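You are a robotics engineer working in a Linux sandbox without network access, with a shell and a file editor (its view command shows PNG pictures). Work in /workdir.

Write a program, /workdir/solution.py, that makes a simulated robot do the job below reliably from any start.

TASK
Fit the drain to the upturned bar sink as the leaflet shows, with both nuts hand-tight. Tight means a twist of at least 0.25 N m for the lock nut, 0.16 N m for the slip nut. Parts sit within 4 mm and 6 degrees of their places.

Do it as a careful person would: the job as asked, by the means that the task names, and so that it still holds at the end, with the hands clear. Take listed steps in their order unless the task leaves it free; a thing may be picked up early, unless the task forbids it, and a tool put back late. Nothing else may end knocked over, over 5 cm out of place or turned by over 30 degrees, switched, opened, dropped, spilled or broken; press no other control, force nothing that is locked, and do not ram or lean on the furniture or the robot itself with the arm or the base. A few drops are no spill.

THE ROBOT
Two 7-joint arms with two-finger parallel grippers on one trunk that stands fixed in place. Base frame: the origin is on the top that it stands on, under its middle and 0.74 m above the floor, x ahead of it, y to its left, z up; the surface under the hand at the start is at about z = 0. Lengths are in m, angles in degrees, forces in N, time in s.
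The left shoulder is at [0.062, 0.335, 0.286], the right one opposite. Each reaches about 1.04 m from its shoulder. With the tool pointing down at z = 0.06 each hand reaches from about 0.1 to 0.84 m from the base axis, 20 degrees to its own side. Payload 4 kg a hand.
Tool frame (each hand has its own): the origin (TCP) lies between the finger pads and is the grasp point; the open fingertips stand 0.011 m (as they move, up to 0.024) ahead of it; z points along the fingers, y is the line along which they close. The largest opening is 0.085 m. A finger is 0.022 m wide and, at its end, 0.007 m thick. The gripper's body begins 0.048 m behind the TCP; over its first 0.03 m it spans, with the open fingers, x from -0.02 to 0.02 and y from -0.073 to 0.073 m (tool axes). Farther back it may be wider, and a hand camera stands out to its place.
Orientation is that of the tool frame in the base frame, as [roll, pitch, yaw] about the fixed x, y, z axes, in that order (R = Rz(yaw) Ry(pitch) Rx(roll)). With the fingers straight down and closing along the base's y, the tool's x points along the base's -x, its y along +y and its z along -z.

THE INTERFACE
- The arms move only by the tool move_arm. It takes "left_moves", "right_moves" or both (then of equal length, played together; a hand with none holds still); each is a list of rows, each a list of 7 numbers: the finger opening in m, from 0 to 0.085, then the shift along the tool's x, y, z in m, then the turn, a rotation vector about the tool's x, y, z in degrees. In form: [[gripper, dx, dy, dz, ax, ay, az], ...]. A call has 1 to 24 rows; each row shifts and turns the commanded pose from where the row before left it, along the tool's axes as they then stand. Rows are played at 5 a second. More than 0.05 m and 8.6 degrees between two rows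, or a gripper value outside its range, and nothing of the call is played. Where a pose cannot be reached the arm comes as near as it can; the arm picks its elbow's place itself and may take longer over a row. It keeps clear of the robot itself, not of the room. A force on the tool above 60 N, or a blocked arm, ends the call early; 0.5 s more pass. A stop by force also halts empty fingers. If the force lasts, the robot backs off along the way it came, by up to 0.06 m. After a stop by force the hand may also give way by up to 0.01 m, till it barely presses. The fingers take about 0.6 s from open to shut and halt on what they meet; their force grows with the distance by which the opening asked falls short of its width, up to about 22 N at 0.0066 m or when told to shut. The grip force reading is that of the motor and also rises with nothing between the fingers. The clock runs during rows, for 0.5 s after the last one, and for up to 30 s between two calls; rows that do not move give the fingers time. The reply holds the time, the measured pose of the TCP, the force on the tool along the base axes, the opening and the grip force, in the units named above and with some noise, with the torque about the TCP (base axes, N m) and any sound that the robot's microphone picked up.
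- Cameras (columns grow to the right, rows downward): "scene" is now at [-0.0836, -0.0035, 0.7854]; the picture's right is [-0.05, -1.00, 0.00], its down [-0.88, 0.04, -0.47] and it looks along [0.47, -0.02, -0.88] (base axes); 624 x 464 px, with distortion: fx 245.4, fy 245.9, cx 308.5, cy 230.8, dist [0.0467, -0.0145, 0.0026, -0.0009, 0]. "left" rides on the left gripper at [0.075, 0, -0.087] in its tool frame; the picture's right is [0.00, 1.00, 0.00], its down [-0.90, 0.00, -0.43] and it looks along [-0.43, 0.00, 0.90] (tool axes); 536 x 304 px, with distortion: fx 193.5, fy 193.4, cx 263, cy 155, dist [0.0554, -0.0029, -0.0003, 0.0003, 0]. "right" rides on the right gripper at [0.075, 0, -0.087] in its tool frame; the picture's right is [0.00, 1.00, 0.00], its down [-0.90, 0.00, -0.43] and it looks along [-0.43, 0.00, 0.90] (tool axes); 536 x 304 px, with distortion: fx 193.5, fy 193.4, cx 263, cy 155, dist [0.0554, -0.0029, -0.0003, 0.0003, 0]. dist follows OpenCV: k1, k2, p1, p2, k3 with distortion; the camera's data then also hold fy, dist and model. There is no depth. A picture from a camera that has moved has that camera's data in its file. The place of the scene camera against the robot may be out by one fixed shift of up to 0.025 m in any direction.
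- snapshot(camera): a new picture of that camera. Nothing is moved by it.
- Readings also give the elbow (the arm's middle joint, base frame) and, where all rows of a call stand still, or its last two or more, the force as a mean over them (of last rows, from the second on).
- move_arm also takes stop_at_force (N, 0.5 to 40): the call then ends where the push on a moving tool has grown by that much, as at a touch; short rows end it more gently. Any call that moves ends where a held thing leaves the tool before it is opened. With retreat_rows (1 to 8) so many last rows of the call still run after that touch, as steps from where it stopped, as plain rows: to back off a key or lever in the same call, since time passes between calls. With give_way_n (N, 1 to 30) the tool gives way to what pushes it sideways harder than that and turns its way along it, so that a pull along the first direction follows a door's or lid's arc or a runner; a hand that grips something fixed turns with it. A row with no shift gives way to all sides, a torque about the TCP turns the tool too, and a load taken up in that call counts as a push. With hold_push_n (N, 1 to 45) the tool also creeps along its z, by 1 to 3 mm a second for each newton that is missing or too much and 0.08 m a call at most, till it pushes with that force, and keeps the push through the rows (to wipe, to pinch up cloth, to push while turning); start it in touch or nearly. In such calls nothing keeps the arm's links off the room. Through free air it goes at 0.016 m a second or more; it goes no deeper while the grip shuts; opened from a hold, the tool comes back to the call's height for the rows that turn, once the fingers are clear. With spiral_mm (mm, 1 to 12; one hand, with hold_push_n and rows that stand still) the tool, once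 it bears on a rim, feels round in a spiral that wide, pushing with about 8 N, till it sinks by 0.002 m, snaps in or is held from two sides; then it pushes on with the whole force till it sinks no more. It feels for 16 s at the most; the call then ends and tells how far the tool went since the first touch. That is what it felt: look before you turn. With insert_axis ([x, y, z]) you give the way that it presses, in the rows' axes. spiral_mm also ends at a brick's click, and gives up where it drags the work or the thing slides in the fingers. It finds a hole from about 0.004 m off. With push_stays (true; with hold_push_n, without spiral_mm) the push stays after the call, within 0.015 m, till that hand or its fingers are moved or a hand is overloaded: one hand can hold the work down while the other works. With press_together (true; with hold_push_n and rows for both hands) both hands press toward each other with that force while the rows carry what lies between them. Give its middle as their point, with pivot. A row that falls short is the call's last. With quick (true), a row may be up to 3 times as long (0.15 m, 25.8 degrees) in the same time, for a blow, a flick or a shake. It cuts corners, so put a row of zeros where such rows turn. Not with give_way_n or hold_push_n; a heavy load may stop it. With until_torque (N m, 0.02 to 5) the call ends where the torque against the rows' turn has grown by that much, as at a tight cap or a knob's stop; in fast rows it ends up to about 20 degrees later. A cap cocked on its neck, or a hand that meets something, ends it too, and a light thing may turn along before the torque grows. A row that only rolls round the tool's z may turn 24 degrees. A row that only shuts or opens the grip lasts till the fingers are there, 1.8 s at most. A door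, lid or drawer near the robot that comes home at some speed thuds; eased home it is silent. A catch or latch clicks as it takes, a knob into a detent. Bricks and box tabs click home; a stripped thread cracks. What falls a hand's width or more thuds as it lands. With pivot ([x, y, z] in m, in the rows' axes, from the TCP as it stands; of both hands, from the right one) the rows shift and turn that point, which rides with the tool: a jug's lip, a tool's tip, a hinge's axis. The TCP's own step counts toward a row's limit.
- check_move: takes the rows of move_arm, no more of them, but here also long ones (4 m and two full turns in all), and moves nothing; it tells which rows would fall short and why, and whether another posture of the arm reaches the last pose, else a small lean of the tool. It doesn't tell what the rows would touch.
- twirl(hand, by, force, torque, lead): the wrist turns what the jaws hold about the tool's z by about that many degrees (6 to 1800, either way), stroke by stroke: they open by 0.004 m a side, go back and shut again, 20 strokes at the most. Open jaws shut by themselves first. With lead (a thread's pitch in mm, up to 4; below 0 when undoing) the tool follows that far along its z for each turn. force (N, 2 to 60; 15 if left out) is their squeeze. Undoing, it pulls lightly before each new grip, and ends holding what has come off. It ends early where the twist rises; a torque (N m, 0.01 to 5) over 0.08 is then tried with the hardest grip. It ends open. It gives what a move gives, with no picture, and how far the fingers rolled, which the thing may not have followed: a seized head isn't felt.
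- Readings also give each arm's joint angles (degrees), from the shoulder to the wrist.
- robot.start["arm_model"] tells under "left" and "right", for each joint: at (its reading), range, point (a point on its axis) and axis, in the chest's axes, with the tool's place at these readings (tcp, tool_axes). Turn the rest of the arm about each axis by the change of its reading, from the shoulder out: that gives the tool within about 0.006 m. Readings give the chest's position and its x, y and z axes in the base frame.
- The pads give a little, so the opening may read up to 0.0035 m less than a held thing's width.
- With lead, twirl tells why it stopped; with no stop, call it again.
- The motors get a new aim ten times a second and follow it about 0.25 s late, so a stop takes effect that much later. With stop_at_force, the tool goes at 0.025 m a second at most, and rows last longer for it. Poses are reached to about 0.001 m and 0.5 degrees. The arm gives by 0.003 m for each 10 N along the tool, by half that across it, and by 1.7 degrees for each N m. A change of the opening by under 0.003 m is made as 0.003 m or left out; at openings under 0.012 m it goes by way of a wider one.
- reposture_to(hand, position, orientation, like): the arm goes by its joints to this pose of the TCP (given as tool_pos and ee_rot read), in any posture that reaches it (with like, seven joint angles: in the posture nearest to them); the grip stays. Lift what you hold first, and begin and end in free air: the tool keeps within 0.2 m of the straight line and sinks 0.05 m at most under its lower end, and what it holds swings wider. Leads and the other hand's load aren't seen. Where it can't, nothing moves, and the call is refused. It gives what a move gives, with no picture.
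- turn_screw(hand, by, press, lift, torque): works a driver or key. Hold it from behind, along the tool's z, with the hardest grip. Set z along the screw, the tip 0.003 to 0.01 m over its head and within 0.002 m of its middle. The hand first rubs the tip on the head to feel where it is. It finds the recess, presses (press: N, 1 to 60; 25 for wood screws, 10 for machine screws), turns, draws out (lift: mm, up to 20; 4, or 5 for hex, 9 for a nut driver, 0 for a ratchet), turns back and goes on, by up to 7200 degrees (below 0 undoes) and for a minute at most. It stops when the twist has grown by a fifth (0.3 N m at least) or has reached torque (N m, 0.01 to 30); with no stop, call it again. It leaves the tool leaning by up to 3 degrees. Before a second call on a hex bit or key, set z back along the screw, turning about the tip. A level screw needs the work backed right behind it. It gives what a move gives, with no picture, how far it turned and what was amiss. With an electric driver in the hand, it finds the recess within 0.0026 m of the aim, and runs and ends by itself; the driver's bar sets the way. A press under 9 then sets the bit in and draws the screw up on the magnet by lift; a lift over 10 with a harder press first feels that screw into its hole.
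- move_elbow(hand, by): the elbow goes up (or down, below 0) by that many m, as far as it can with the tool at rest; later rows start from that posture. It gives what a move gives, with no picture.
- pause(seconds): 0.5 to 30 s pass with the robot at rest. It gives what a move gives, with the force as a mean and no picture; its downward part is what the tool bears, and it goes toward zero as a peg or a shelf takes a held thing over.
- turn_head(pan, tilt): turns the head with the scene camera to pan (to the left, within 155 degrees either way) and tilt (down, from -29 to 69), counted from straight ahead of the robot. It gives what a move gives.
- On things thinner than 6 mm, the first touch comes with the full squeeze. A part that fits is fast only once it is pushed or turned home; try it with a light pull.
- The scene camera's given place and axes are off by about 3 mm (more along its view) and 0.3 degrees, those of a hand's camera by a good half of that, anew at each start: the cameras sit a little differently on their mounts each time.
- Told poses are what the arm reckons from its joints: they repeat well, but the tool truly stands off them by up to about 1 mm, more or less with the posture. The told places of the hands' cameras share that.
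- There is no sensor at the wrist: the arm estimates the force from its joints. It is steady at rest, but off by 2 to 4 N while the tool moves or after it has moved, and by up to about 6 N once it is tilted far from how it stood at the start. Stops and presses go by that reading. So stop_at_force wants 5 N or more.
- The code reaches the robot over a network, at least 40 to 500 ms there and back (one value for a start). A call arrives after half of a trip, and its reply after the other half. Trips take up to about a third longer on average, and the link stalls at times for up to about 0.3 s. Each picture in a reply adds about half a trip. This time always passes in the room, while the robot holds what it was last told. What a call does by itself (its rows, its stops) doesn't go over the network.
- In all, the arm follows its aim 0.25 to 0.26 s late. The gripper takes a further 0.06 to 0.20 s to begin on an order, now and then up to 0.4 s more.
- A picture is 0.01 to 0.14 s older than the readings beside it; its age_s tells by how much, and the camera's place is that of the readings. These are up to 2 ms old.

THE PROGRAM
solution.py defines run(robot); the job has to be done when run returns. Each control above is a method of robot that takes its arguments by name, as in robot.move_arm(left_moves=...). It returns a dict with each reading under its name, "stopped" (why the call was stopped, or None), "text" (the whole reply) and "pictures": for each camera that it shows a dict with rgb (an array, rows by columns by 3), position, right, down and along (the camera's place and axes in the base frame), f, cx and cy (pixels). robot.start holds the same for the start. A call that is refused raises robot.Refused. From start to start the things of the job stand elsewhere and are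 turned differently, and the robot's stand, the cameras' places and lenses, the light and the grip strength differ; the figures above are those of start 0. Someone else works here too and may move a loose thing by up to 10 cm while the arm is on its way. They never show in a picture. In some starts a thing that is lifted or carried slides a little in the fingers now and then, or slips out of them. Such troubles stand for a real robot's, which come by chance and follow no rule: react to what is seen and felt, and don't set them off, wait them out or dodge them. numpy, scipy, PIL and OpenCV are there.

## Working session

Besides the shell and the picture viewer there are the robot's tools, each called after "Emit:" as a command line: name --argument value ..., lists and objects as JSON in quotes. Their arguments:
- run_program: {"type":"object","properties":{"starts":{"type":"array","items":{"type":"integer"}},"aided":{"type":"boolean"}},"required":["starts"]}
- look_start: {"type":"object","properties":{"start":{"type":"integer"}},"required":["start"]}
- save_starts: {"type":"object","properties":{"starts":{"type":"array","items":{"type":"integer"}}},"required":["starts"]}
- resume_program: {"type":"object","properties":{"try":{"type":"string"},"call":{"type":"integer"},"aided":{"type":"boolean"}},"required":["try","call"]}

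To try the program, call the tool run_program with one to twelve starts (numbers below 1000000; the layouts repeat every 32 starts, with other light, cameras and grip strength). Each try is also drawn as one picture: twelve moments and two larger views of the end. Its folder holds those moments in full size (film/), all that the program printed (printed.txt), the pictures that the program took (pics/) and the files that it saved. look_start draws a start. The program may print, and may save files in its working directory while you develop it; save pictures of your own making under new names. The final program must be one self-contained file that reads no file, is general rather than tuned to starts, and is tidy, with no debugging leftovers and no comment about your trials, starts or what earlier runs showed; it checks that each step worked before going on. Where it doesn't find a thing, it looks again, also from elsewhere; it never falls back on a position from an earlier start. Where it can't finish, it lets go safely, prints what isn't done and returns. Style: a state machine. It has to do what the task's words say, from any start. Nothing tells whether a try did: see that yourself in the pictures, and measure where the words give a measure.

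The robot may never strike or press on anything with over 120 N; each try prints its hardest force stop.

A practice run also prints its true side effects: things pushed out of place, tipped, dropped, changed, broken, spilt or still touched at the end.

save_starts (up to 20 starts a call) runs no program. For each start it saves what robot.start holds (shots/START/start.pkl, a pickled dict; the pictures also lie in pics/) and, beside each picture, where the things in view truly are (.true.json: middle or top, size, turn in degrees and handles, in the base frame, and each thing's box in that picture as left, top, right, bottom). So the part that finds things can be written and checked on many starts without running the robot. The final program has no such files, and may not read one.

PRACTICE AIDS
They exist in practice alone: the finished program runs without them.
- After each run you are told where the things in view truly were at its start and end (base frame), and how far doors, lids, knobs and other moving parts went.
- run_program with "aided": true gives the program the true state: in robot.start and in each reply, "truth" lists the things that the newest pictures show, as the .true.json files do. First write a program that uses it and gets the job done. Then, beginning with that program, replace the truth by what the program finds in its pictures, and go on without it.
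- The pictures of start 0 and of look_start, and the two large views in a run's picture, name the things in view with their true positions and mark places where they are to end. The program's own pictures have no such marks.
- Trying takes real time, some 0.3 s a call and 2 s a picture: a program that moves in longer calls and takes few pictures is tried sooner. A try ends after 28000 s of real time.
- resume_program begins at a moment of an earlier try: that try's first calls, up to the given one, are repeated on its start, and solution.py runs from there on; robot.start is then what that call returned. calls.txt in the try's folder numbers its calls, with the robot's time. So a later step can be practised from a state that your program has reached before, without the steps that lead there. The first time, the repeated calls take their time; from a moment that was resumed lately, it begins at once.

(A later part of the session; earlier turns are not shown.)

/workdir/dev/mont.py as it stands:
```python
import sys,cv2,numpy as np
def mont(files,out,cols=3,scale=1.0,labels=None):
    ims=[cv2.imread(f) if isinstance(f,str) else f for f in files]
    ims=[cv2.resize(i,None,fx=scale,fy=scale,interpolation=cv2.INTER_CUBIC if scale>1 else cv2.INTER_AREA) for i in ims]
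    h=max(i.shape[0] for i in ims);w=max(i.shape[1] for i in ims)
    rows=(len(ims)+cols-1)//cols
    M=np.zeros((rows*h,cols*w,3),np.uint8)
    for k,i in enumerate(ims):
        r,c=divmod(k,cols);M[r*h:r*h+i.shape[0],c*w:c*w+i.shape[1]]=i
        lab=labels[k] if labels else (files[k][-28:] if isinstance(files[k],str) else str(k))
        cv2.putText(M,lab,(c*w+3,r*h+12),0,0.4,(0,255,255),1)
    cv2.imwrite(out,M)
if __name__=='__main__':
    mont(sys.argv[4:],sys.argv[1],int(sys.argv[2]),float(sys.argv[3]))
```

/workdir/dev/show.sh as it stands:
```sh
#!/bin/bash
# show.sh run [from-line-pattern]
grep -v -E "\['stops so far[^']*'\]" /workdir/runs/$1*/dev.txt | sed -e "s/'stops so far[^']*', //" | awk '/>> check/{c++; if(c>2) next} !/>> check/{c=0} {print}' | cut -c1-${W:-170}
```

```bash
cd /workdir; W=170 dev/show.sh 038_start12 | sed -n 150,330p
```

```text
    235 best_match tailpiece e2 0.63 at [566.2, 206.0, 22.0] tilt 90 err [79.9, 389.5, 1.0] (true tilt 92)
    239 left travel [0.237 0.507 0.38 ] yaw 45 lean 0 q [-40, -9, 4, 101, 1, 88, -1]
    247 right travel [0.539 0.199 0.179] yaw 15 lean 25 q [53, 48, -2, 62, 22, 52, -50]
    248 best_match tailpiece e3 0.47 at [604.8, 145.5, 22.0] tilt 90 err [98.6, 402.4, 1.0] (true tilt 92)
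    256 right travel [ 0.185 -0.547  0.38 ] yaw -60 lean 0 q [-52, -9, 7, 101, 1, 88, -1]
    258 best_match tailpiece e2 0.44 at [187.4, 231.3, 22.0] tilt 90 err [-296.4, 415.7, 1.0] (true tilt 92)
    264 right travel [0.236 0.218 0.175] yaw -15 lean 0 q [65, 43, -14, 68, 10, 70, -94]
    265 best_match tailpiece e3 0.82 at [186.1, 347.5, 22.0] tilt 90 err [-275.1, 580.3, 1.0] (true tilt 92)
== fetch [tailpiece] call 265 t=1086
== pick [tailpiece] call 265 t=1086
    269 right travel [ 0.277 -0.455  0.38 ] yaw -30 lean 0 q [-13, -10, 14, 101, 2, 88, -4]
    272 left travel [0.263 0.375 0.1  ] yaw 20 lean -30 q [-22, 31, -8, 122, 1, 57, -7]
    273 again 0.15 at [186.3, 349.2, 22.0] tilt 90 err [-274.6, 581.1, 1.0] (true tilt 92)
    273 best_match tailpiece W e3 0.37 at [319.2, 293.3, 37.9] tilt 65 err [-212.2, 514.4, 33.0] (true tilt 92)
== find [tailpiece] call 273 t=1104
    276 left travel [0.415 0.535 0.38 ] yaw 30 lean 0 q [-33, 13, -3, 78, 1, 89, 0]
    281 right travel [0.2   0.323 0.179] yaw 120 lean 25 q [61, 45, -16, 70, -10, 50, 54]
    282 best_match tailpiece e3 0.57 at [146.5, 348.2, 22.0] tilt 90 err [-314.6, 580.8, 1.0] (true tilt 92)
    287 right travel [ 0.277 -0.455  0.38 ] yaw -30 lean 0 q [-28, -9, 2, 101, 0, 88, 0]
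    288 best_match tailpiece e1 0.41 at [506.3, -239.4, 0.0] tilt 0 err [9.3, -19.4, 17.0] (true tilt 92)
    291 right travel [ 0.55  -0.264  0.175] yaw -30 lean 0 q [2, 32, -8, 88, 5, 60, -42]
    292 best_match tailpiece e3 0.51 at [533.6, -242.8, 19.9] tilt 65 err [7.6, -4.2, 15.0] (true tilt 92)
    295 right travel [ 0.277 -0.455  0.38 ] yaw -30 lean 0 q [-26, -9, 3, 101, 0, 88, -1]
    297 best_match tailpiece e2 0.54 at [261.3, 255.8, 22.0] tilt 90 err [-223.9, 439.7, 1.0] (true tilt 92)
    301 left travel [0.145 0.477 0.38 ] yaw 60 lean 0 q [-46, -20, 8, 109, 3, 92, -6]
    305 right travel [0.31  0.243 0.175] yaw -15 lean 0 q [59, 51, -18, 54, 14, 77, -89]
    306 best_match tailpiece e3 0.66 at [240.9, 369.8, 22.5] tilt 90 err [-291.3, 575.5, 1.4] (true tilt 92)
== fetch [tailpiece] call 306 t=1193
== pick [tailpiece] call 306 t=1193
    311 left travel [0.456 0.224 0.38 ] yaw -15 lean 0 q [4, 14, -15, 78, 4, 89, -4]
     >> check  would fall short: row 3 (row 3: the arm would meet the other arm; short by 0.005 m and 1.0 degrees; another posture of the arm reaches the last pose)
     >> check  would fall short: row 5 (row 5: the arm would meet the other arm; short by 0.007 m and 1.0 degrees; another posture of the arm reaches the last pose)
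Setback: the right hand has no way to where it is needed.
== recover [tailpiece] call 314 t=1216
== find [tailpiece] call 315 t=1218
    320 left travel [0.016 0.494 0.38 ] yaw 105 lean 0 q [-92, -20, 7, 109, 3, 92, -6]
    324 right travel [0.227 0.345 0.179] yaw 60 lean 25 q [73, 44, -13, 72, 26, 44, -36]
    325 best_match tailpiece e3 0.66 at [180.7, 361.8, 22.0] tilt 90 err [-280.1, 593.4, 1.0] (true tilt 92)
== fetch [tailpiece] call 325 t=1236
== pick [tailpiece] call 325 t=1236
    329 right travel [ 0.277 -0.455  0.38 ] yaw -30 lean 0 q [-11, -10, 15, 102, 3, 88, -4]
    334 left travel [0.258 0.387 0.1  ] yaw 18 lean -30 q [-26, 32, -13, 121, 6, 58, -8]
    335 again 0.19 at [182.2, 363.1, 22.0] tilt 90 err [-278.6, 594.8, 1.0] (true tilt 92)
    335 best_match tailpiece W e3 0.52 at [104.5, 215.2, 46.1] tilt 96 err [-408.1, 469.6, 21.1] (true tilt 92)
== find [tailpiece] call 335 t=1265
    338 left travel [0.415 0.535 0.38 ] yaw 30 lean 0 q [-35, 13, -6, 78, 2, 89, -2]
    343 right travel [0.195 0.337 0.179] yaw 120 lean 25 q [62, 47, -16, 67, -8, 51, 53]
    344 best_match tailpiece e3 0.48 at [240.5, 350.8, 22.0] tilt 90 err [-268.5, 606.9, 1.0] (true tilt 92)
    348 left travel [0.456 0.224 0.38 ] yaw -15 lean 0 q [11, 14, -5, 78, 1, 89, -1]
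     >> check all short: row 4, 5, 6, 7 (row 4: the arm would meet the other arm; short by 0.01 m and 0.0 degrees; another posture of the arm reaches the last pose)
     >> check all short: row 4, 5, 6, 7 (row 4: the arm would meet the other arm; short by 0.01 m and 0.0 degrees; another posture of the arm reaches the last pose)
    354 best_match tailpiece e1 0.45 at [478.4, -226.4, 0.0] tilt 0 err [-18.6, -6.4, 17.0] (true tilt 92)
    357 left travel [0.301 0.395 0.38 ] yaw 15 lean 0 q [-5, -9, 8, 101, 1, 88, -2]
    361 right travel [ 0.478 -0.208  0.181] yaw 90 lean 10 q [5, 24, -6, 102, -9, 52, 86]
    362 best_match tailpiece e3 0.60 at [467.9, -200.9, 16.3] tilt 68 err [1.4, 1.7, 9.8] (true tilt 92)
    365 left travel [0.456 0.224 0.38 ] yaw -15 lean 0 q [11, 13, -5, 78, 1, 89, -1]
    368 right travel [ 0.277 -0.455  0.38 ] yaw -30 lean 0 q [-10, -10, 17, 102, 3, 88, -4]
    370 best_match tailpiece e2 0.47 at [793.9, 238.0, 22.0] tilt 90 err [300.6, 420.1, 1.0] (true tilt 92)
Setback: the left arm was stopped: the arm fell short.
== recover [tailpiece] call 373 t=1362
== find [tailpiece] call 374 t=1363
Setback: the left arm was stopped: the arm fell short.
== recover [tailpiece] call 376 t=1367
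== find [tailpiece] call 377 t=1368
    380 left travel [0.415 0.535 0.38 ] yaw 30 lean 0 q [-21, 13, 12, 78, -3, 89, 3]
    385 right travel [0.195 0.337 0.179] yaw 120 lean 25 q [63, 47, -15, 67, -10, 51, 54]
    386 best_match tailpiece e3 0.55 at [196.0, 260.1, 24.6] tilt 97 err [-314.8, 515.2, -0.7] (true tilt 92)
    389 left travel [0.456 0.224 0.38 ] yaw -15 lean 0 q [9, 14, -8, 77, 2, 89, -2]
     >> check all short: row 4, 5, 6, 7 (row 4: the arm would meet the other arm; short by 0.01 m and 0.0 degrees; another posture of the arm reaches the last pose)
     >> check all short: row 4, 5, 6, 7 (row 4: the arm would meet the other arm; short by 0.01 m and 0.0 degrees; another posture of the arm reaches the last pose)
    395 best_match tailpiece e1 0.38 at [505.8, -242.9, 0.0] tilt 0 err [8.8, -22.9, 17.0] (true tilt 92)
     >> check all short: row 4, 5, 6, 7 (row 4: the arm would meet the other arm; short by 0.01 m and 0.0 degrees; another posture of the arm reaches the last pose)
     >> check all short: row 4, 5, 6, 7 (row 4: the arm would meet the other arm; short by 0.01 m and 0.0 degrees; another posture of the arm reaches the last pose)
    402 best_match tailpiece e2 0.63 at [463.5, -214.8, 22.0] tilt 90 err [-1.9, -15.8, 1.0] (true tilt 92)
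    405 left travel [0.301 0.395 0.38 ] yaw 15 lean 0 q [-8, -9, 6, 101, 1, 88, -1]
    409 right travel [ 0.463 -0.196  0.181] yaw 90 lean 10 q [9, 22, -4, 105, -11, 51, 85]
    410 best_match tailpiece e3 0.75 at [466.4, -201.1, 13.9] tilt 68 err [0.4, 1.9, 6.9] (true tilt 92)
== fetch [tailpiece] call 410 t=1422
== pick [tailpiece] call 410 t=1422
    413 right travel [ 0.523 -0.232  0.112] yaw 151 lean 20 q [-5, 47, -17, 79, 0, 72, 142]
    414 again 0.35 at [466.4, -201.0, 13.9] tilt 68 err [-0.1, 1.1, 6.9] (true tilt 92)
    414 best_match tailpiece W e3 0.94 at [465.0, -198.6, 22.0] tilt 90 err [-0.0, 0.8, 1.0] (true tilt 92)
== pick [tailpiece] call 414 t=1441
    417 right travel [ 0.545 -0.25   0.092] yaw 147 lean 40 q [-10, 64, -18, 55, -6, 95, 145]
    418 again 0.66 at [464.9, -198.2, 22.9] tilt 94 err [-0.5, 1.0, -0.8] (true tilt 92)
    418 best_match tailpiece W e3 0.60 at [464.8, -198.2, 22.8] tilt 94 err [-0.5, 1.0, -1.0] (true tilt 92)
    421 right feel_toward False left [0.4, -0.2, 0.4] F [2.1, 0.0, -0.5]
    423 again 0.83 at [465.2, -198.3, 22.9] tilt 94 err [-0.1, 1.0, -0.8] (true tilt 92)
    424 right grasp opening 0.0381 force 38.7 held [27.7, 0.0, 39.8] slant -54
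== set_aside [tailpiece] call 426 t=1469
    431 right travel [ 0.588 -0.234  0.088] yaw 90 lean -54 q [40, 66, 15, 63, 31, 85, 48]
    432 right feel_toward False left [0.0, 0.2, 0.3] F [2.7, 0.9, 0.7] foot 0.0007
== check [tailpiece] call 434 t=1484
    437 left travel [0.145 0.477 0.38 ] yaw 60 lean 0 q [-26, -23, 19, 109, 7, 93, -17]
    440 right travel [0.343 0.028 0.291] yaw 105 lean -22 q [62, 32, 1, 69, 15, 95, 43]
    441 locate_sink True [360.5, -29.6] yaw 90.0 err [0.5, 0.4]
    441 fit_seated tailpiece None true [0.588, -0.25, 0.038] [0.0, 0.076] tilt 0 yaw 22.0
    441 best_match tailpiece e3 0.56 at [368.4, -3.2, 209.0] tilt 90 err [-257.6, 245.5, 171.0] (true tilt 0)
The tailpiece is not in its place.
    441 fit_seated tailpiece washer [0.0, 0.0, 0.0] tilt 0 true [0.361, -0.03, 0.196] [0.191, 0.202] tilt 0 yaw -65.0
== find [tailpiece] call 441 t=1492
    444 right travel [ 0.587 -0.2    0.175] yaw 90 lean 0 q [14, 38, 1, 77, -1, 65, 77]
    445 best_match tailpiece e3 0.95 at [588.3, -249.0, 0.0] tilt 0 err [0.3, 1.0, 0.0] (true tilt 0)
== fetch [tailpiece] call 445 t=1505
== pick [tailpiece] call 445 t=1505
    448 right travel [ 0.588 -0.249  0.143] yaw 90 lean -0 q [9, 39, 1, 82, 0, 59, 82]
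    449 again 0.98 at [588.4, -249.1, 0.0] tilt 0 err [0.4, 0.9, 0.0] (true tilt 0)
    452 right feel_toward False left [0.3, 0.5, -0.5] F [1.5, -0.3, 0.8]
    455 again 0.92 at [588.7, -249.3, -0.0] tilt 0 err [0.7, 0.7, -0.0] (true tilt 0)
    456 right grasp opening 0.0375 force 39.1 held [0.1, 0.0, 67.7] slant -0
== place [tailpiece] call 458 t=1525
    461 right travel [ 0.361 -0.03   0.295] yaw 90 lean -0 q [42, 17, -4, 89, 1, 74, 44]
    462 fit_held kept at [360.2, -30.2, 226.6] tilt 0 err [0.1, 0.8, -0.4] (true tilt 0)
    462 locate_sink True [360.0, -29.2] yaw 90.0 err [-0.0, 0.8]
     >> 465 move_arm ['stopped in row 7 (right hand): the force on the tool changed by as much as was asked; the commanded pose now l']
    465 right feel_toward True left [0.5, -0.6, -3.8] F [0.4, 0.5, 0.6] foot 0.1948
== check [tailpiece] call 467 t=1540
    470 right travel [0.36  0.013 0.3  ] yaw 90 lean -12 q [51, 28, -4, 72, 9, 90, 35]
    471 locate_sink True [360.2, -29.7] yaw 90.1 err [0.2, 0.3]
    471 fit_seated tailpiece [0.0, 0.0, 0.0] tilt 0 true [0.36, -0.029, 0.233] [0.195, 0.271] tilt 0 yaw 19.0
== find [slip nut] call 471 t=1542
    476 right travel [ 0.303 -0.508  0.175] yaw 45 lean 0 q [-29, 10, 8, 124, -2, 47, 84]
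    477 best_match slip nut e3 0.98 at [267.2, -543.1, 0.0] tilt 0 err [0.2, 0.9, -0.5] (true tilt 0)
== fetch [slip nut] call 477 t=1552
== pick [slip nut] call 477 t=1552
    480 right travel [ 0.29  -0.543  0.097] yaw 0 lean -16 q [-21, 29, 18, 117, 2, 47, 36]
    481 again 0.96 at [266.4, -543.2, -0.0] tilt 0 err [-0.6, 0.8, -0.5] (true tilt 0)
    483 right feel_toward False left [-0.2, -0.4, 0.7] F [1.4, 0.3, 0.4]
    485 again 0.93 at [267.1, -543.4, -0.0] tilt 0 err [0.1, 0.6, -0.5] (true tilt 0)
    486 right grasp opening 0.0573 force 38.8 held [4.3, 0.0, 24.4] slant -16
== place [slip nut] call 488 t=1567
   ## DROP slip nut from [ 0.363 -0.03   0.321]
Setback: the slip nut slipped out of the jaws.
== recover [slip nut] call 493 t=1577
== check [slip nut] call 495 t=1580
    498 right travel [ 0.403 -0.03   0.297] yaw 0 lean -12 q [38, 28, 3, 73, -9, 89, -34]
    499 locate_sink True [360.1, -29.5] yaw 90.1 err [0.1, 0.5]
    499 fit_seated slip nut [0.0, 0.0, 0.0] tilt 0 true [0.36, -0.03, 0.199] [0.192, 0.207] tilt 0 yaw 146.0
== finish [slip nut] call 499 t=1582
    506 right travel [ 0.277 -0.455  0.38 ] yaw -30 lean 0 q [-22, -9, 6, 101, 1, 88, -1]
Not done: the slip nut is not tight.
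```

```bash
cd /workdir; sed -n 318,348p src/g_job.py; cat src/e_arm.py
```

```text
                        else round_grasps(part, pose))
        held = np.array([pose.axis @ grasp.R for grasp in poses])
        slants = np.round(np.degrees(np.arctan2(held[:, 0], -held[:, 2])))
        costs += [sum(6 * np.all(np.less(grasp.apart(failed), (0.03, 25)))
                      for thing, failed in self.mishaps if thing is part) for grasp in poses]
        if upright(pose):
            costs += excess(np.abs(slants), 11 if part in RINGS + (WASHER,) else 18)
            costs += 8 * awkward(part, slants)
        else:
            costs += excess(np.abs(slants) - 45, 15)
        above = self.room.on_outlet(self.room.stack_top() + 0.03)

        def extra(arm):
            def burden(poses):
                return arm.burden(poses, SNUG, opening, part, alone=True)

            onward = {slant: burden([jaw_pose(above, yaw, slant, part.width, part.grip)
                                     for yaw in YAWS]).min() for slant in set(slants)}
            return (costs + burden([backed(grasp, STANDOFF) for grasp in poses]) / 3
                    + [min(onward[slant], 30) * upright(pose) for slant in slants])

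        return self.choose(poses, extra, margin=SNUG, opening=opening, without=part)

    def pick(self):
        """Take the present part, with one look from just behind the grasp and one from there."""
        part, room = self.part, self.room
        pose = room.loose[part]
        opening = 0.032 if part in RINGS else min(span(part, pose) + 0.022, WIDEST)
        goals = [backed(grasp, STANDOFF) for grasp in self.grasps(opening)]
        arm = self.arm
        if not arm.calibrated:
# ---------------------------------------------------------------------------- the arms

UPPER_ARM, FOREARM, WRIST = 0.421, 0.314, 0.3095
# Balls that cover the hand behind its palm, with its camera: x, y, z and radius.
HAND_BALLS = np.array([(0.083, -0.01, -0.10, 0.026), (0.083, 0.01, -0.10, 0.026),
                       (0.06, -0.025, -0.16, 0.03), (0.06, 0.025, -0.16, 0.03),
                       (-0.035, 0, -0.103, 0.028), (0, 0, -0.11, 0.04), (0, 0, -0.16, 0.045),
                       (0, 0, -0.21, 0.045), (0, 0, -0.26, 0.045), (0, 0, -0.31, 0.05)])
SNUG, ROOMY = 0.003, 0.018      # least gap to other things at a grasp, and on the way
STANDOFF = 0.075                # from the last look at a part to the grasp


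def backed(pose, by):
    return pose.moved(-by * pose.axis)


class Setback(Exception):
    """A step did not work; the job has to look how things stand and try again."""


class NoWay(Setback):
    """A hand cannot get to where it is needed. Nothing was moved."""


class Link:
    """The robot's controls and its latest readings."""

    def __init__(self, robot):
        self.robot = robot
        self.readings = robot.start

    def call(self, control, **arguments):
        try:
            reply = getattr(self.robot, control)(**arguments)
        except self.robot.Refused as refusal:
            raise Setback(f"{control} was refused: {refusal}") from refusal
        if "left_tool_pos" in reply:
            self.readings = reply
        return reply


class Arm:
    def __init__(self, link, name):
        self.link, self.name = link, name
        self.sense = 1 if name == "right" else -1       # of the first and the last joint
        start = link.readings
        self.shoulder = np.add(start["chest position"], start["arm_model"][name]["point"][1])
        self.shoulder[:2] = start["arm_model"][name]["point"][0][:2]
        self.room = self.other = None
        self.aim = self.pose            # the commanded pose, which the rows build on
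        self.jaws = WIDEST
        self.mount = np.zeros(6)
        self.calibrated = False
        self.load = self.held = None    # the part in the jaws, and its pose in the tool frame
        self.gripped = 0.0              # the opening at which the jaws closed on it

    def reading(self, name):
        return self.link.readings[f"{self.name}_{name}"]

    @property
    def pose(self):
        axes = Rotation.from_euler("xyz", self.reading("ee_rot"), degrees=True).as_matrix()
        return Pose(np.array(self.reading("tool_pos"), float), axes)

    @property
    def opening(self):
        return self.reading("opening")

    @property
    def joints(self):
        return np.array(self.reading("joint angles"), float)

    @property
    def slant(self):
        """The lean of the tool at which the held part stands upright."""
        return np.degrees(np.arctan2(self.held.axis[0], -self.held.axis[2]))

    def picture(self):
        data = self.link.call("snapshot", camera=self.name)["pictures"][self.name]
        return Picture(data, self.mount, self.pose, self.opening)

    def links(self):
        """Cylinders that cover this arm as it stands."""
        pose, elbow = self.pose, np.array(self.reading("elbow"))
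        wrist = pose.p - WRIST * pose.axis
        return [rod(self.shoulder, elbow, 0.05), rod(elbow, wrist, 0.05),
                rod(wrist, pose.outward([0.03, 0, -0.06]), 0.075)]

    # ---- planning

    def elbows(self, wrists):
        """Where the elbow is for each place of the wrist, when it is kept high."""
        reach = wrists - self.shoulder
        span = length(reach)
        cosine = (UPPER_ARM ** 2 + span ** 2 - FOREARM ** 2) / (2 * UPPER_ARM * span)
        rise = (np.arcsin(reach[..., 2] / span) + np.arccos(np.clip(cosine, -1, 1)))[..., None]
        return self.shoulder + UPPER_ARM * (np.cos(rise) * unit(reach * [1, 1, 0]) + np.sin(rise) * UP)

    def burden(self, poses, margin, opening=None, without=None, alone=False, passing=False):
        """A cost for each tool pose: infinite out of reach or within margin of something.

        The part named by without is no obstacle; with alone, the other arm will make way."""
        p, R = np.array([pose.p for pose in poses]), np.array([pose.R for pose in poses])
        wrist = p - WRIST * R[:, :, 2]
        reach, elbow = wrist - self.shoulder, self.elbows(wrist)
        span = length(reach)
        bend = np.degrees(np.arccos(np.clip(np.sum(unit(wrist - elbow) * R[:, :, 2], axis=1), -1, 1)))
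        twist = np.abs(wrap(bearing(R[:, :, 1].T) + 90 - bearing(reach.T))) * (not passing)

        corners = gripper_blocks(self.jaws_width() if opening is None else opening)
        if self.load:
            corners += [self.held.outward(circle(r, z)) for r, z, _ in self.load.profile[1::2]]
        balls = np.vstack([np.pad(np.vstack(corners), ((0, 0), (0, 1))), HAND_BALLS])
        points = np.concatenate([p[:, None] + np.einsum("nij,kj->nki", R, balls[:, :3]),
                                 np.stack([elbow, (elbow + wrist) / 2], axis=1)], axis=1)
        radii = np.append(balls[:, 3], [0.05, 0.05])
        other = [(self.other.shoulder, UP, 0.3, 0.05)] if alone else self.other.links()
        gaps = np.min(self.room.gaps(points, without, other) - radii, axis=-1)
        over_table = np.min(points[..., 2] - radii, axis=1) + Room.SINKAGE

        cost = (excess(0.30 - span, 0.025) + excess(span - 0.65, 0.04) + excess(bend - 95, 12)
                + excess(35 - bend, 7) + excess(twist - 80, 35) + excess(0.03 - gaps, 0.012).sum(axis=0)
                + self.room.doubt(points, radii) * (5 if passing else 1))
        fits = ((span > 0.258) & (span < 0.718) & (bend < 113) & (twist < 150)
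                & (np.abs(bearing(reach.T)) < 165) & (gaps.min(axis=0) > margin) & (over_table > margin))
        return np.where(fits, cost, np.inf)

    def jaws_width(self):
        return self.opening if self.load else self.jaws

    def polar(self, pose):
        """A pose as the wrist's bearing and distance from the shoulder, height, twist and lean."""
        reach = pose.p - WRIST * pose.axis - self.shoulder
        return np.array([bearing(reach), length(reach[:2]), pose.p[2],
                         wrap(pose.yaw - bearing(reach)), pose.lean])

    def from_polar(self, around, out, z, twist, lean):
        R = attitude(around + twist, lean)
        p = self.shoulder + out * heading(around) + WRIST * R[:, 2]
        return Pose(np.array([p[0], p[1], z]), R)

    def sweep(self, first, last):
        """Poses between two polar poses."""
        count = 1 + int(np.max(np.abs(last - first) / (7, 0.03, 0.04, 15, 10)))
        return [self.from_polar(*step) for step in np.linspace(first, last, count + 1)[1:]]

    def routes(self, goal):
        """Ways to the goal, best first: up, round the shoulder, and down."""
        first, last = self.polar(self.aim), self.polar(goal)
        wound = self.sense * self.joints[6]
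        first[3] = wound + wrap(first[3] - wound)
        high = max(first[2], last[2], 0.37)
        found = []
        for start, end, out in itertools.product(
                {min(first[2] + rise, high) for rise in (0, 0.05, 0.11, 0.2, 1)},
                {min(last[2] + rise, high) for rise in (0, 0.08, 1)}, (None, 0.19, 0.3, 0.42)):
            if out and min(start, end) < high:
                continue
            stops = [np.array([*first[:2], start, *first[3:]]), np.array([*last[:2], end, *last[3:]])]
            if out:
                stops[1:1] = [np.array([stop[0], out, high, stop[3], 0]) for stop in stops]
            up = self.sweep(first, stops[0]) if start > first[2] else []
            across = [pose for a, b in zip(stops, stops[1:]) for pose in self.sweep(a, b)]
            route = up + across + (self.sweep(stops[-1], last) if end > last[2] else [])
            cost = self.crossing_cost(route[:-1], goal)
            if min(start, end) == high and not out:
                cost = min(cost, 1000)
            travel = sum(length(b.p - a.p) for a, b in zip([self.aim] + route, route))
            found.append((cost + 2 * travel, route[:-1] + [goal]))
        return [route for cost, route in sorted(found, key=rating) if np.isfinite(cost)]

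    def crossing_cost(self, poses, goal):
        """The cost of passing these poses; straight above the ends a snug gap will do."""
        if not poses:
            return 0.0
        at_ends = [min(length((pose.p - end.p)[:2]) + end.apart(pose)[1] / 200
                       for end in (self.aim, goal)) < 0.02 for pose in poses]
        cost = self.burden(poses, np.where(at_ends, -0.001, ROOMY), passing=True)
        cost = np.where(at_ends & np.isfinite(cost), 0, cost)
        return cost.max() / 2 + cost.sum() / 5

    # ---- moving

    def rows(self, poses):
        steps = [b.seen_from(a) for a, b in zip([self.aim] + poses, poses)]
        return [[float(v) for v in (self.jaws, *step.p,
                                    *Rotation.from_matrix(step.R).as_rotvec(degrees=True))]
                for step in steps]

    def can_follow(self, poses):
        poses = poses[::-1][::-(-len(poses) // 24)][::-1]
        try:
            reply = self.link.call("check_move", **{f"{self.name}_moves": self.rows(poses)})
        except Setback:
            return False
        return "would fall short" not in reply["text"]

    def follow(self, poses, step=0.035, swing=8.0, **guards):
        """Play a path. Gives why it was stopped, if it was."""
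        aims = []
        for a, b in zip([self.aim] + poses, poses):
            count = int(np.max(np.divide(a.apart(b), (step, swing)))) + 1
            aims += [a.toward(b, (k + 1) / count) for k in range(count)]
        for k in range(0, len(aims), 24):
            batch = aims[k:k + 24]
            reply = self.link.call("move_arm", **{f"{self.name}_moves": self.rows(batch)}, **guards)
            far, angle = self.pose.apart(batch[-1])
            self.aim = self.pose if reply["stopped"] or far > 0.002 or angle > 1.5 else batch[-1]
            self.check_hold(reply)
            if reply["stopped"] or far > 0.012 or angle > 6:
                return reply["stopped"] or "the arm fell short"
        return None

    def go(self, poses, **pace):
        stopped = self.follow(poses, **pace)
        if stopped:
            raise Setback(f"the {self.name} arm was stopped: {stopped}")

    def settle(self, goal):
        """Go straight to a nearby pose and take out what is left of the error."""
        self.go([goal, goal], step=0.015, swing=5)
        far, angle = self.pose.apart(goal)
        if far > 0.0008 or angle > 0.8:
            self.aim = self.pose
            self.go([goal, goal])

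    def route_to(self, goal, then=()):
        """A route that the arm can follow, and the poses after it; None if there is none."""
        return next((route for route in self.routes(goal)[:3]
                     if self.can_follow(route + list(then))), None)

    def travel(self, goals, onward=lambda goal: (), opening=None):
        """Go to the first of these poses that can be got to, and be gone on from."""
        self.jaws = opening or self.jaws
        for goal in goals:
            route = self.route_to(goal, onward(goal))
            if route:
                for k in range(0, len(route), 9):
                    self.go(route[k:k + 9], step=0.03 if self.load else 0.045)
                    self.straighten()
                self.go([goal])
                return goal
        raise NoWay(f"the {self.name} hand has no way to where it is needed")

    def straighten(self):
        """Bring a strayed elbow back up, so that the arm stands as it was planned."""
        wrist = self.aim.outward(-WRIST * UP)
        around, upper = bearing(wrist - self.shoulder), self.elbows(wrist) - self.shoulder
        regular = [self.sense * around, np.degrees(np.arctan2(upper @ heading(around), upper[2])), 0]
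        for _ in range(int((abs(self.joints[2]) + 15) // 35)):
            like = self.joints
            like[:3] += min(1, 35 / (abs(like[2]) + 1)) * (regular - like[:3])
            try:
                reply = self.link.call(
                    "reposture_to", hand=self.name, position=self.aim.p.tolist(), like=like.tolist(),
                    orientation=Rotation.from_matrix(self.aim.R).as_euler("xyz", degrees=True).tolist())
            except Setback:
                return
            if reply["stopped"]:
                self.aim = self.pose
            self.check_hold(reply)

    def feel_toward(self, goal, force=8.0, step=0.005):
        """Go slowly toward a pose. Tells whether something was touched on the way."""
        stopped = self.follow([goal], step=step, stop_at_force=force)
        if stopped and "force" not in stopped:
            raise Setback(f"the {self.name} arm was stopped: {stopped}")
        return bool(stopped)

    def rise(self, by):
        self.go([self.aim.moved(max(by, 0) * UP)], step=0.02)

    def withdraw(self):
        """Leave a low spot: upward, or backward if the robot's own body is above."""
        if self.can_follow([self.aim.moved(z * UP) for z in (0.03, 0.07, 0.12)]):
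            self.rise(0.04)
        else:
            self.go([self.aim.moved(0.005 * UP), backed(self.aim, STANDOFF)], step=0.02)

    def set_jaws(self, opening):
        self.jaws = min(opening, WIDEST)
        self.follow([self.aim])

    def grasp(self, part, pose, width):
        """Shut the jaws on a part that has this pose."""
        self.set_jaws(0.0)
        if not width - 0.004 < self.opening < width + 0.0025:
            raise Setback(f"the jaws did not close on the {part.name}")
        held = pose.seen_from(self.pose)
        middle = held.outward(part.height / 2 * UP)
        middle[1] = np.sign(middle[1]) * WALL if part in RINGS else 0.0
        axis = unit(held.axis * [1, 0, 1])
        self.held = Pose(middle - part.height / 2 * axis, frame_along(axis))
        self.load, self.gripped = part, self.opening
        self.room.lifted.add(part)

    def release(self, opening):
        self.load = None
        self.set_jaws(opening)

    def twirl(self, by, torque):
        """Screw a nut on from above. Gives how far the fingers rolled and if the twist rose."""
        before = self.joints[6]
        reply = self.link.call("twirl", hand=self.name, by=by, torque=torque, lead=1000 * PITCH)
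        self.aim, self.jaws = self.pose, max(self.opening, 0.072)
        wound = self.sense * (self.joints[6] - before)
        self.go([Pose(self.aim.p, self.aim.R @ turn(share * wound * UP)) for share in (0.3, 0.6, 1)])
        if reply["stopped"] and "twist" not in reply["stopped"]:
            raise Setback(f"the nut could not be turned: {reply['stopped']}")
        return reply["fingers rolled"], bool(reply["stopped"])

    def stroke(self, arc, width, torque):
        """Shut the jaws and swing along an arc. Gives the angle swung and if the twist rose."""
        self.set_jaws(0.0)
        if abs(self.opening - width) > 0.008:
            raise Setback("the jaws did not close on the nut")
        stopped = self.follow(arc[1:], until_torque=torque)
        if stopped and "torque" not in stopped and "twist" not in stopped:
            raise Setback(f"the nut could not be turned: {stopped}")
        return abs(wrap(self.pose.yaw - arc[0].yaw)), bool(stopped)

    def check_hold(self, reply):
        if self.load and ("left the tool" in (reply["stopped"] or "") or self.opening < 0.5 * self.gripped):
            part, self.load = self.load, None
            self.room.last_seen[part] = self.pose.outward(self.held.p)
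            raise Setback(f"the {part.name} slipped out of the jaws")
```

```bash
cd /workdir; cat dev/ds.py; cat src/c_vision.py; ls runs/038_start12/pics | head -80 | tr '\n' ' '
```

```text
import sys,glob,json,re,os,time,cv2,numpy as np
sys.path.insert(0,'/workdir/dev')
from mont import mont
src=''.join(open(f).read() for f in sorted(glob.glob('/workdir/src/[a-z]_*.py')))
exec(compile(src,'sol','exec'))
A0=np.column_stack([[0,1,0],[-0.9026,0,-0.4307],[-0.4307,0,0.9026]])
NAMES={p.name:p for p in PARTS}; NAMES['flanged tailpiece']=TAILPIECE
def pic(f,opening=0.085,mount=np.zeros(6)):
    d=json.load(open(f.replace('.png','.json'))); d['rgb']=cv2.imread(f)[:,:,::-1].copy()
    hand=None
    if 'scene' not in f:
        R=np.column_stack([d[k] for k in('right','down','along')])@A0.T
        hand=Pose(np.array(d['position'])-R@CAMERA,R)
    p=Picture(d,mount,hand,opening); p.bgr=d['rgb'][:,:,::-1].copy(); p.f=f
    return p
def truth(k):
    T={}
    for c in('scene','left','right'):
        for t in json.load(open('/workdir/shots/%d/pics/000_%s.true.json'%(k%32,c)))['things']: T[t['name']]=t
    return T
def draw(p,items,s=4,half=60,centre=None,mask=True):
    im=cv2.resize(p.bgr,None,fx=s,fy=s,interpolation=cv2.INTER_CUBIC)
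    if mask:
        for c in cv2.findContours(cv2.resize((p.cover==0).astype(np.uint8),None,fx=s,fy=s,interpolation=0),cv2.RETR_LIST,cv2.CHAIN_APPROX_NONE)[0]: cv2.polylines(im,[c],True,(255,255,0),1)
    U=[]
    for o,pose in items:
        uv,n=p.trace(o,pose);U.append(uv)
        for a,b in zip((uv+.5)*s-.5,n):
            cv2.circle(im,tuple(int(v*16) for v in a),14,(0,255,0),-1,cv2.LINE_AA,4)
    if centre is None:
        U=np.vstack(U);centre=(U.min(0)+U.max(0))/2
    if half is None: return im
    return cv2.getRectSubPix(im,(int(2*half*s),int(2*half*s)),tuple(float(v) for v in np.array(centre)*s))
import pickle
def load(run):
    out=[]
    with open(glob.glob('/workdir/runs/%s*/log.pkl'%run)[0],'rb') as f:
        while True:
            try: out.append(pickle.load(f))
            except EOFError: return out
def rpic(r):
    d=dict(r['data']); d['rgb']=cv2.imdecode(r['png'],1)
    p=Picture(d,r['mount'],None if r['hand'] is None else Pose(*r['hand']),r['opening']); p.bgr=d['rgb'][:,:,::-1].copy(); p.truth=r['truth']; p.n=r['n']
    return p
def rroom(r):
    room=Room([np.array([.06,.33,.286]),np.array([.06,-.33,.286])],0); room.sink=Pose(*r['sink']); room.fitted={NAMES[k]:v for k,v in r['fitted'].items()}
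    room.bounds=np.array([[1,0,-2.]]); return room
def tpose(r,part):
    t=r['truth'].get(part.name)
    return t and Pose(np.array(t['centre'])-part.height/2*UP,np.eye(3))
def crop(p,point,half=50,s=4):
    return draw(p,[],s,half,p.pixels(np.array(point)),False)

def checked(run,r):
    if r['state'] not in('check','confirm') or r['hand'] is None: return None
    if int(run[:3])>=23 and r['state']=='check' and r['fitted']: return NAMES[list(r['fitted'])[-1]]
    return r['part'] and NAMES[r['part']]
RUNS=sorted(os.path.basename(os.path.dirname(f)) for f in glob.glob('/workdir/runs/*/log.pkl'))
# ---------------------------------------------------------------------------- pictures

TABLE_COLOUR = np.array([1.25, 1.0, 0.74], np.float32)     # where grey has equal channels


class Picture:
    """A colour-balanced picture and its camera. mount corrects the camera's told place."""

    def __init__(self, data, mount, hand=None, opening=None):
        self.told = Pose(np.array(data["position"], float),
                         np.column_stack([data[k] for k in ("right", "down", "along")]))
        self.focal = np.array([data["f"], data.get("fy", data["f"])])
        self.middle = np.array([data["cx"], data["cy"]])
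        self.lens = np.array(data.get("dist", np.zeros(5)), float)
        self.hand, self.opening = hand, opening
        self.remount(mount)
        self.size = np.array(data["rgb"].shape[1::-1])
        self.cover = np.zeros(data["rgb"].shape[:2], np.uint8)      # 1 gripper, 2 border
        if hand is not None:
            for block in gripper_blocks(opening):
                corners = self.pixels(hand.outward(block), clip=False).round().astype(np.int32)
                cv2.fillConvexPoly(self.cover, cv2.convexHull(corners), 1)
            self.cover = cv2.dilate(self.cover, np.ones((5, 5), np.uint8))
        self.cover = np.pad(self.cover[3:-3, 3:-3], 3, constant_values=2)
        self.balance(data["rgb"].astype(np.float32) + 1)
        self.slopes = {}

    def remount(self, mount):
        self.camera = self.told.carrying(Pose(mount[:3], turn(mount[3:])))

    def balance(self, rgb):
        """Scale the colours by the table's, and note where the bare table shows."""
        soft = cv2.blur(rgb, (3, 3))
        red, blue = np.log(soft[..., 0] / soft[..., 1]), np.log(soft[..., 2] / soft[..., 1])
        brown = (red > 0.1) & (red < 0.45) & (blue < -0.15) & (blue > -0.55) & (soft[..., 1] > 45)
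        table = np.median(soft[brown], axis=0) if brown.mean() > 0.02 else 115 * TABLE_COLOUR
        self.colour = rgb * (TABLE_COLOUR / table)
        self.table = ((np.abs(red - np.log(table[0] / table[1])) < 0.075)
                      & (np.abs(blue - np.log(table[2] / table[1])) < 0.12)
                      & (np.abs(np.log(soft[..., 1] / table[1])) < 0.45))

    def pixels(self, points, clip=True):
        local = self.camera.inward(points)
        depth = np.maximum(local[..., 2], 1e-3)
        x, y = local[..., 0] / depth, local[..., 1] / depth
        r2 = np.minimum(x * x + y * y, 3.0)
        k1, k2, p1, p2, k3 = self.lens
        scale = 1 + r2 * (k1 + r2 * (k2 + r2 * k3)) + 2 * (p1 * y + p2 * x) * (r2 < 3)
        uv = np.stack([x * scale + p2 * r2, y * scale + p1 * r2], -1) * self.focal + self.middle
        return np.clip(uv, 0, self.size - 1) if clip else uv

    def at(self, image, uv):
        index = (uv + 0.5).astype(np.intp)
        return image[index[..., 1], index[..., 0]]

    def sees(self, points, uv=None):
        """Which points are in the picture and not behind the gripper."""
        cover = self.at(self.cover, self.pixels(points) if uv is None else uv)
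        if self.hand is None:
            return cover == 0
        between_jaws = np.abs((points - self.hand.p) @ self.hand.R[:, 1]) < self.opening / 2
        return cover <= between_jaws

    def shows_table(self, points):
        """Whether bare table shows where these points would be."""
        return np.mean(self.sees(points) & self.at(self.table, self.pixels(points))) > 0.8

    def ground(self, z, step):
        """Points on the level z, one for each step x step pixels."""
        uv = np.mgrid[2:self.size[0] - 2:step, 2:self.size[1] - 2:step].reshape(2, -1).T
        uv = uv[self.at(self.cover, uv) == 0]
        matrix = np.array([[self.focal[0], 0, self.middle[0]], [0, self.focal[1], self.middle[1]],
                           [0, 0, 1]])
        flat = cv2.undistortPoints(uv[:, None].astype(float), matrix, self.lens)[:, 0]
        rays = np.column_stack([flat, np.ones(len(flat))]) @ self.camera.R.T
        rays = rays[unit(rays)[:, 2] < -0.3]
        return self.camera.p + rays * ((z - self.camera.p[2]) / rays[:, 2:])

    def tinted(self, tint):
        return self.colour @ np.array(TINTS[tint][0], np.float32)

    def slope(self, tint):
        """Per pixel, the way in which the tint falls off: a vector of length 0 to 1."""
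        if tint not in self.slopes:
            field = cv2.GaussianBlur(np.maximum(self.tinted(tint), TINTS[tint][1]), (0, 0), 0.8)
            fall = -np.dstack(np.gradient(field)[::-1])
            weak = 0.05 if tint in ("bright", "dark", "light") else 0.02
            self.slopes[tint] = fall / np.hypot(length(fall), weak)[..., None]
        return self.slopes[tint]

    def trace(self, outline, pose):
        """An outline's pixels, and its normals toward the weaker tint."""
        uv, along, across = (self.pixels(pose.outward(outline.points + 1e-4 * step), clip=False)
                             for step in (0, outline.tangents, outline.falls))
        normals = unit(along - uv) @ np.array([[0.0, 1.0], [-1.0, 0.0]])
        return uv, normals * np.sign(np.sum(normals * (across - uv), axis=1))[:, None]

    def match(self, outline, pose, tint, shifts=np.zeros((1, 3)), either=False):
        """How well the outline lies on edges, from 0 to 1, for each shift of the pose.

        With either, a border against the background may be darker or brighter."""
        if len(outline.points) < 8:
            return np.zeros(len(shifts))
        points = pose.outward(outline.points) + shifts[:, None]
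        uv, normals = self.pixels(points), self.trace(outline, pose)[1]
        agree = np.zeros(uv.shape[:2])
        for name, own in ((tint, outline.free), ("light", ~outline.free)):
            agree[:, own] = np.sum(self.at(self.slope(name), uv[:, own]) * normals[own], axis=-1)
        agree = np.where(outline.free & either, np.abs(agree), agree)
        seen = self.sees(points, uv)
        return np.sum(agree * seen, axis=1) / np.maximum(seen.sum(axis=1), 0.5 * len(normals))

    def edges(self, outline, pose, tint, reach, either=False):
        """The edges within reach pixels of an outline: model points, pixels and normals."""
        outline = outline.only(self.sees(pose.outward(outline.points)))
        uv, normals = self.trace(outline, pose)
        steps = np.arange(-reach - 1, reach + 1.1, 0.5)
        line = uv[:, None] + steps[:, None] * normals[:, None]
        values = np.where(outline.free[:, None], *(
            ndimage.map_coordinates(cv2.GaussianBlur(self.tinted(name), (0, 0), 0.6),
                                    [line[..., 1], line[..., 0]], order=1)
            for name in (tint, "light")))
        fall, steps = values[:, :-2] - values[:, 2:], steps[1:-1]
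        fall = np.where((outline.free & either)[:, None], np.abs(fall), fall)
        peaks = (fall[:, 1:-1] >= fall[:, :-2]) & (fall[:, 1:-1] > fall[:, 2:]) & (fall[:, 1:-1] > 0.025)
        merit = peaks * np.sqrt(np.abs(fall[:, 1:-1])) / (1 + (steps[1:-1] / reach) ** 2)
        best, found = merit.argmax(axis=1) + 1, peaks.any(axis=1)
        before, top, after = (fall[np.arange(len(uv)), best + k] for k in (-1, 0, 1))
        offset = steps[best] + 0.25 * (before - after) / np.minimum(before - 2 * top + after, -1e-9)
        return outline.points[found], (uv + offset[:, None] * normals)[found], normals[found]


def solve(misses, x, spread):
    """Robust least squares on misses in pixels, with a prior of that spread about zero."""
    for _ in range(4):
        miss = misses(x)
        slopes = np.column_stack([(misses(x + step) - miss) * 100 for step in np.diag(spread / 100)])
        weighted = slopes.T / (1 + (miss / 0.6) ** 2)
        x = x - spread * np.linalg.solve(weighted @ slopes + 2 * np.eye(len(x)),
                                         weighted @ miss + 2 * x / spread)
    return x


def edge_misses(picture, pose, edges):
    points, uv, normals = edges
    return np.sum((picture.pixels(pose.outward(points), clip=False) - uv) * normals, axis=1)


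def nudged(pose, x, axes=np.eye(3), pivot=np.zeros(3)):
    """The pose shifted by x[:3] and turned by x[3:] along axes, about a point of its own."""
    R = turn(axes @ x[3:]) @ pose.R
    return Pose(pose.outward(pivot) + axes @ x[:3] - R @ pivot, R)


def fit(picture, outline_at, tint, guess, spread, axes=np.eye(3), pivot=np.zeros(3), either=False):
    """Draw a pose onto the edges in a picture. Gives its match and the pose."""
    x, spread, pose = np.zeros(6), np.maximum(spread, 1e-6), guess
    for reach in (3, 2, 1.5):
        edges = picture.edges(outline_at(pose), pose, tint, reach, either)
        x = solve(lambda x: edge_misses(picture, nudged(guess, x, axes, pivot), edges), x, spread)
        pose = nudged(guess, x, axes, pivot)
    return picture.match(outline_at(pose), pose, tint, either=either)[0], pose


def fit_part(picture, part, guess, spread, others=(), axes=np.eye(3), either=False):
    return fit(picture, lambda pose: part_outline(part, pose, picture.camera.p, others, 0.002),
               part.tint, guess, spread, axes, part.height / 2 * UP, either)


def fit_sink(picture, guess, others=()):
    return fit(picture, lambda pose: pad_outline(pose, picture.camera.p, others), "dark", guess,
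               (0.03, 0.03, 0, 0, 0, 10))


def search_sink(picture):
    """Where in a picture the sink's top is most likely to be."""
    cell, half = 0.004, 28
    x, y = np.mgrid[-0.2:1.0:cell, -0.8:0.8:cell]
    level = np.dstack([x, y, np.full_like(x, SINK_TOP)])
    uv = picture.pixels(level).astype(np.float32)
    flat = cv2.remap(np.minimum(picture.tinted("bright"), 1.6), uv[..., 0], uv[..., 1],
                     cv2.INTER_LINEAR)
    flat[~picture.sees(level)] = 1.0
    offsets = np.dstack(np.mgrid[-half:half + 1, -half:half + 1]) * cell
    best = (-np.inf, None)
    for yaw in range(0, 180, 5):
        out, along = np.abs(offsets @ heading(yaw)[:2]), np.abs(offsets @ heading(yaw + 90)[:2])
        pads = (out > PAD_SPAN[0]) & (out < PAD_SPAN[1]) & (along < PAD_HALF)
        steel = ~pads & (np.maximum(out, along) < 0.108) & (length(offsets) > 0.06)
        dark, bright, square = (cv2.filter2D(image, -1, (mask / mask.sum()).astype(np.float32))
                                for image, mask in ((flat, pads), (flat, steel), (flat ** 2, steel)))
        merit = bright - dark - np.sqrt(np.maximum(square - bright ** 2, 0))
        peak = np.unravel_index(merit.argmax(), merit.shape)
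        if merit[peak] > best[0]:
            best = (merit[peak], Pose(level[peak], turn(yaw * UP)))
    return best[1]


def lying(part, middle, axis):
    """The pose of a part with this axis that rests on the level of middle, below that point."""
    R = frame_along(axis)
    rise = np.max(-(part.profile[:, 1] - part.height / 2) * axis[2]
                  + part.profile[:, 0] * length(axis[:2]))
    return Pose(middle + rise * UP - part.height / 2 * axis, R)


def search_part(picture, part, axis, spots):
    """The best few of the spots for a part that rests there with this axis: match and pose."""
    if not len(spots):
        return []
    either = spots[0, 2] >= SINK_TOP - 0.001
    tiles = (picture.pixels(spots) // 64) @ [1, 100]
    merit = np.zeros(len(spots))
    for tile in np.unique(tiles):
        here = np.flatnonzero(tiles == tile)
        middle = spots[here].mean(axis=0)
        pose = lying(part, middle, axis)
        outline = part_outline(part, pose, picture.camera.p, (), part.radius / 4.5)
        merit[here] = picture.match(outline, pose, part.tint, spots[here] - middle, either)
    poses = []
    while len(poses) < 6 and merit.max() > 0.28:
        best = spots[merit.argmax()]
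        poses.append((merit.max(), lying(part, best, axis)))
        merit[length(spots - best) < 0.015] = 0
    return poses


291_right.json 291_right.png 292_scene.json 292_scene.png 297_scene.json 297_scene.png 303_right.json 303_right.png 307_right.json 307_right.png 312_right.json 312_right.png 319_right.json 319_right.png 323_right.json 323_right.png 327_right.json 327_right.png 338_right.json 338_right.png 344_right.json 344_right.png 348_right.json 348_right.png 363_right.json 363_right.png 367_right.json 367_right.png 371_right.json 371_right.png 377_right.json 377_right.png 388_right.json 388_right.png 398_left.json 398_left.png 402_left.json 402_left.png 406_left.json 406_left.png 411_left.json 411_left.png 417_left.json 417_left.png 435_left.json 435_left.png 440_left.json 440_left.png 451_right.json 451_right.png 455_right.json 455_right.png 467_right.json 467_right.png 471_right.json 471_right.png 477_right.json 477_right.png 488_right.json 488_right.png 494_right.json 494_right.png 498_right.json 498_right.png 502_right.json 502_right.png 506_right.json 506_right.png 512_right.json 512_right.png 517_scene.json 517_scene.png 519_scene.json 519_scene.png 527_right.json 527_right.png 537_scene.json 537_scene.png 550_right.json 550_right.png 
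```

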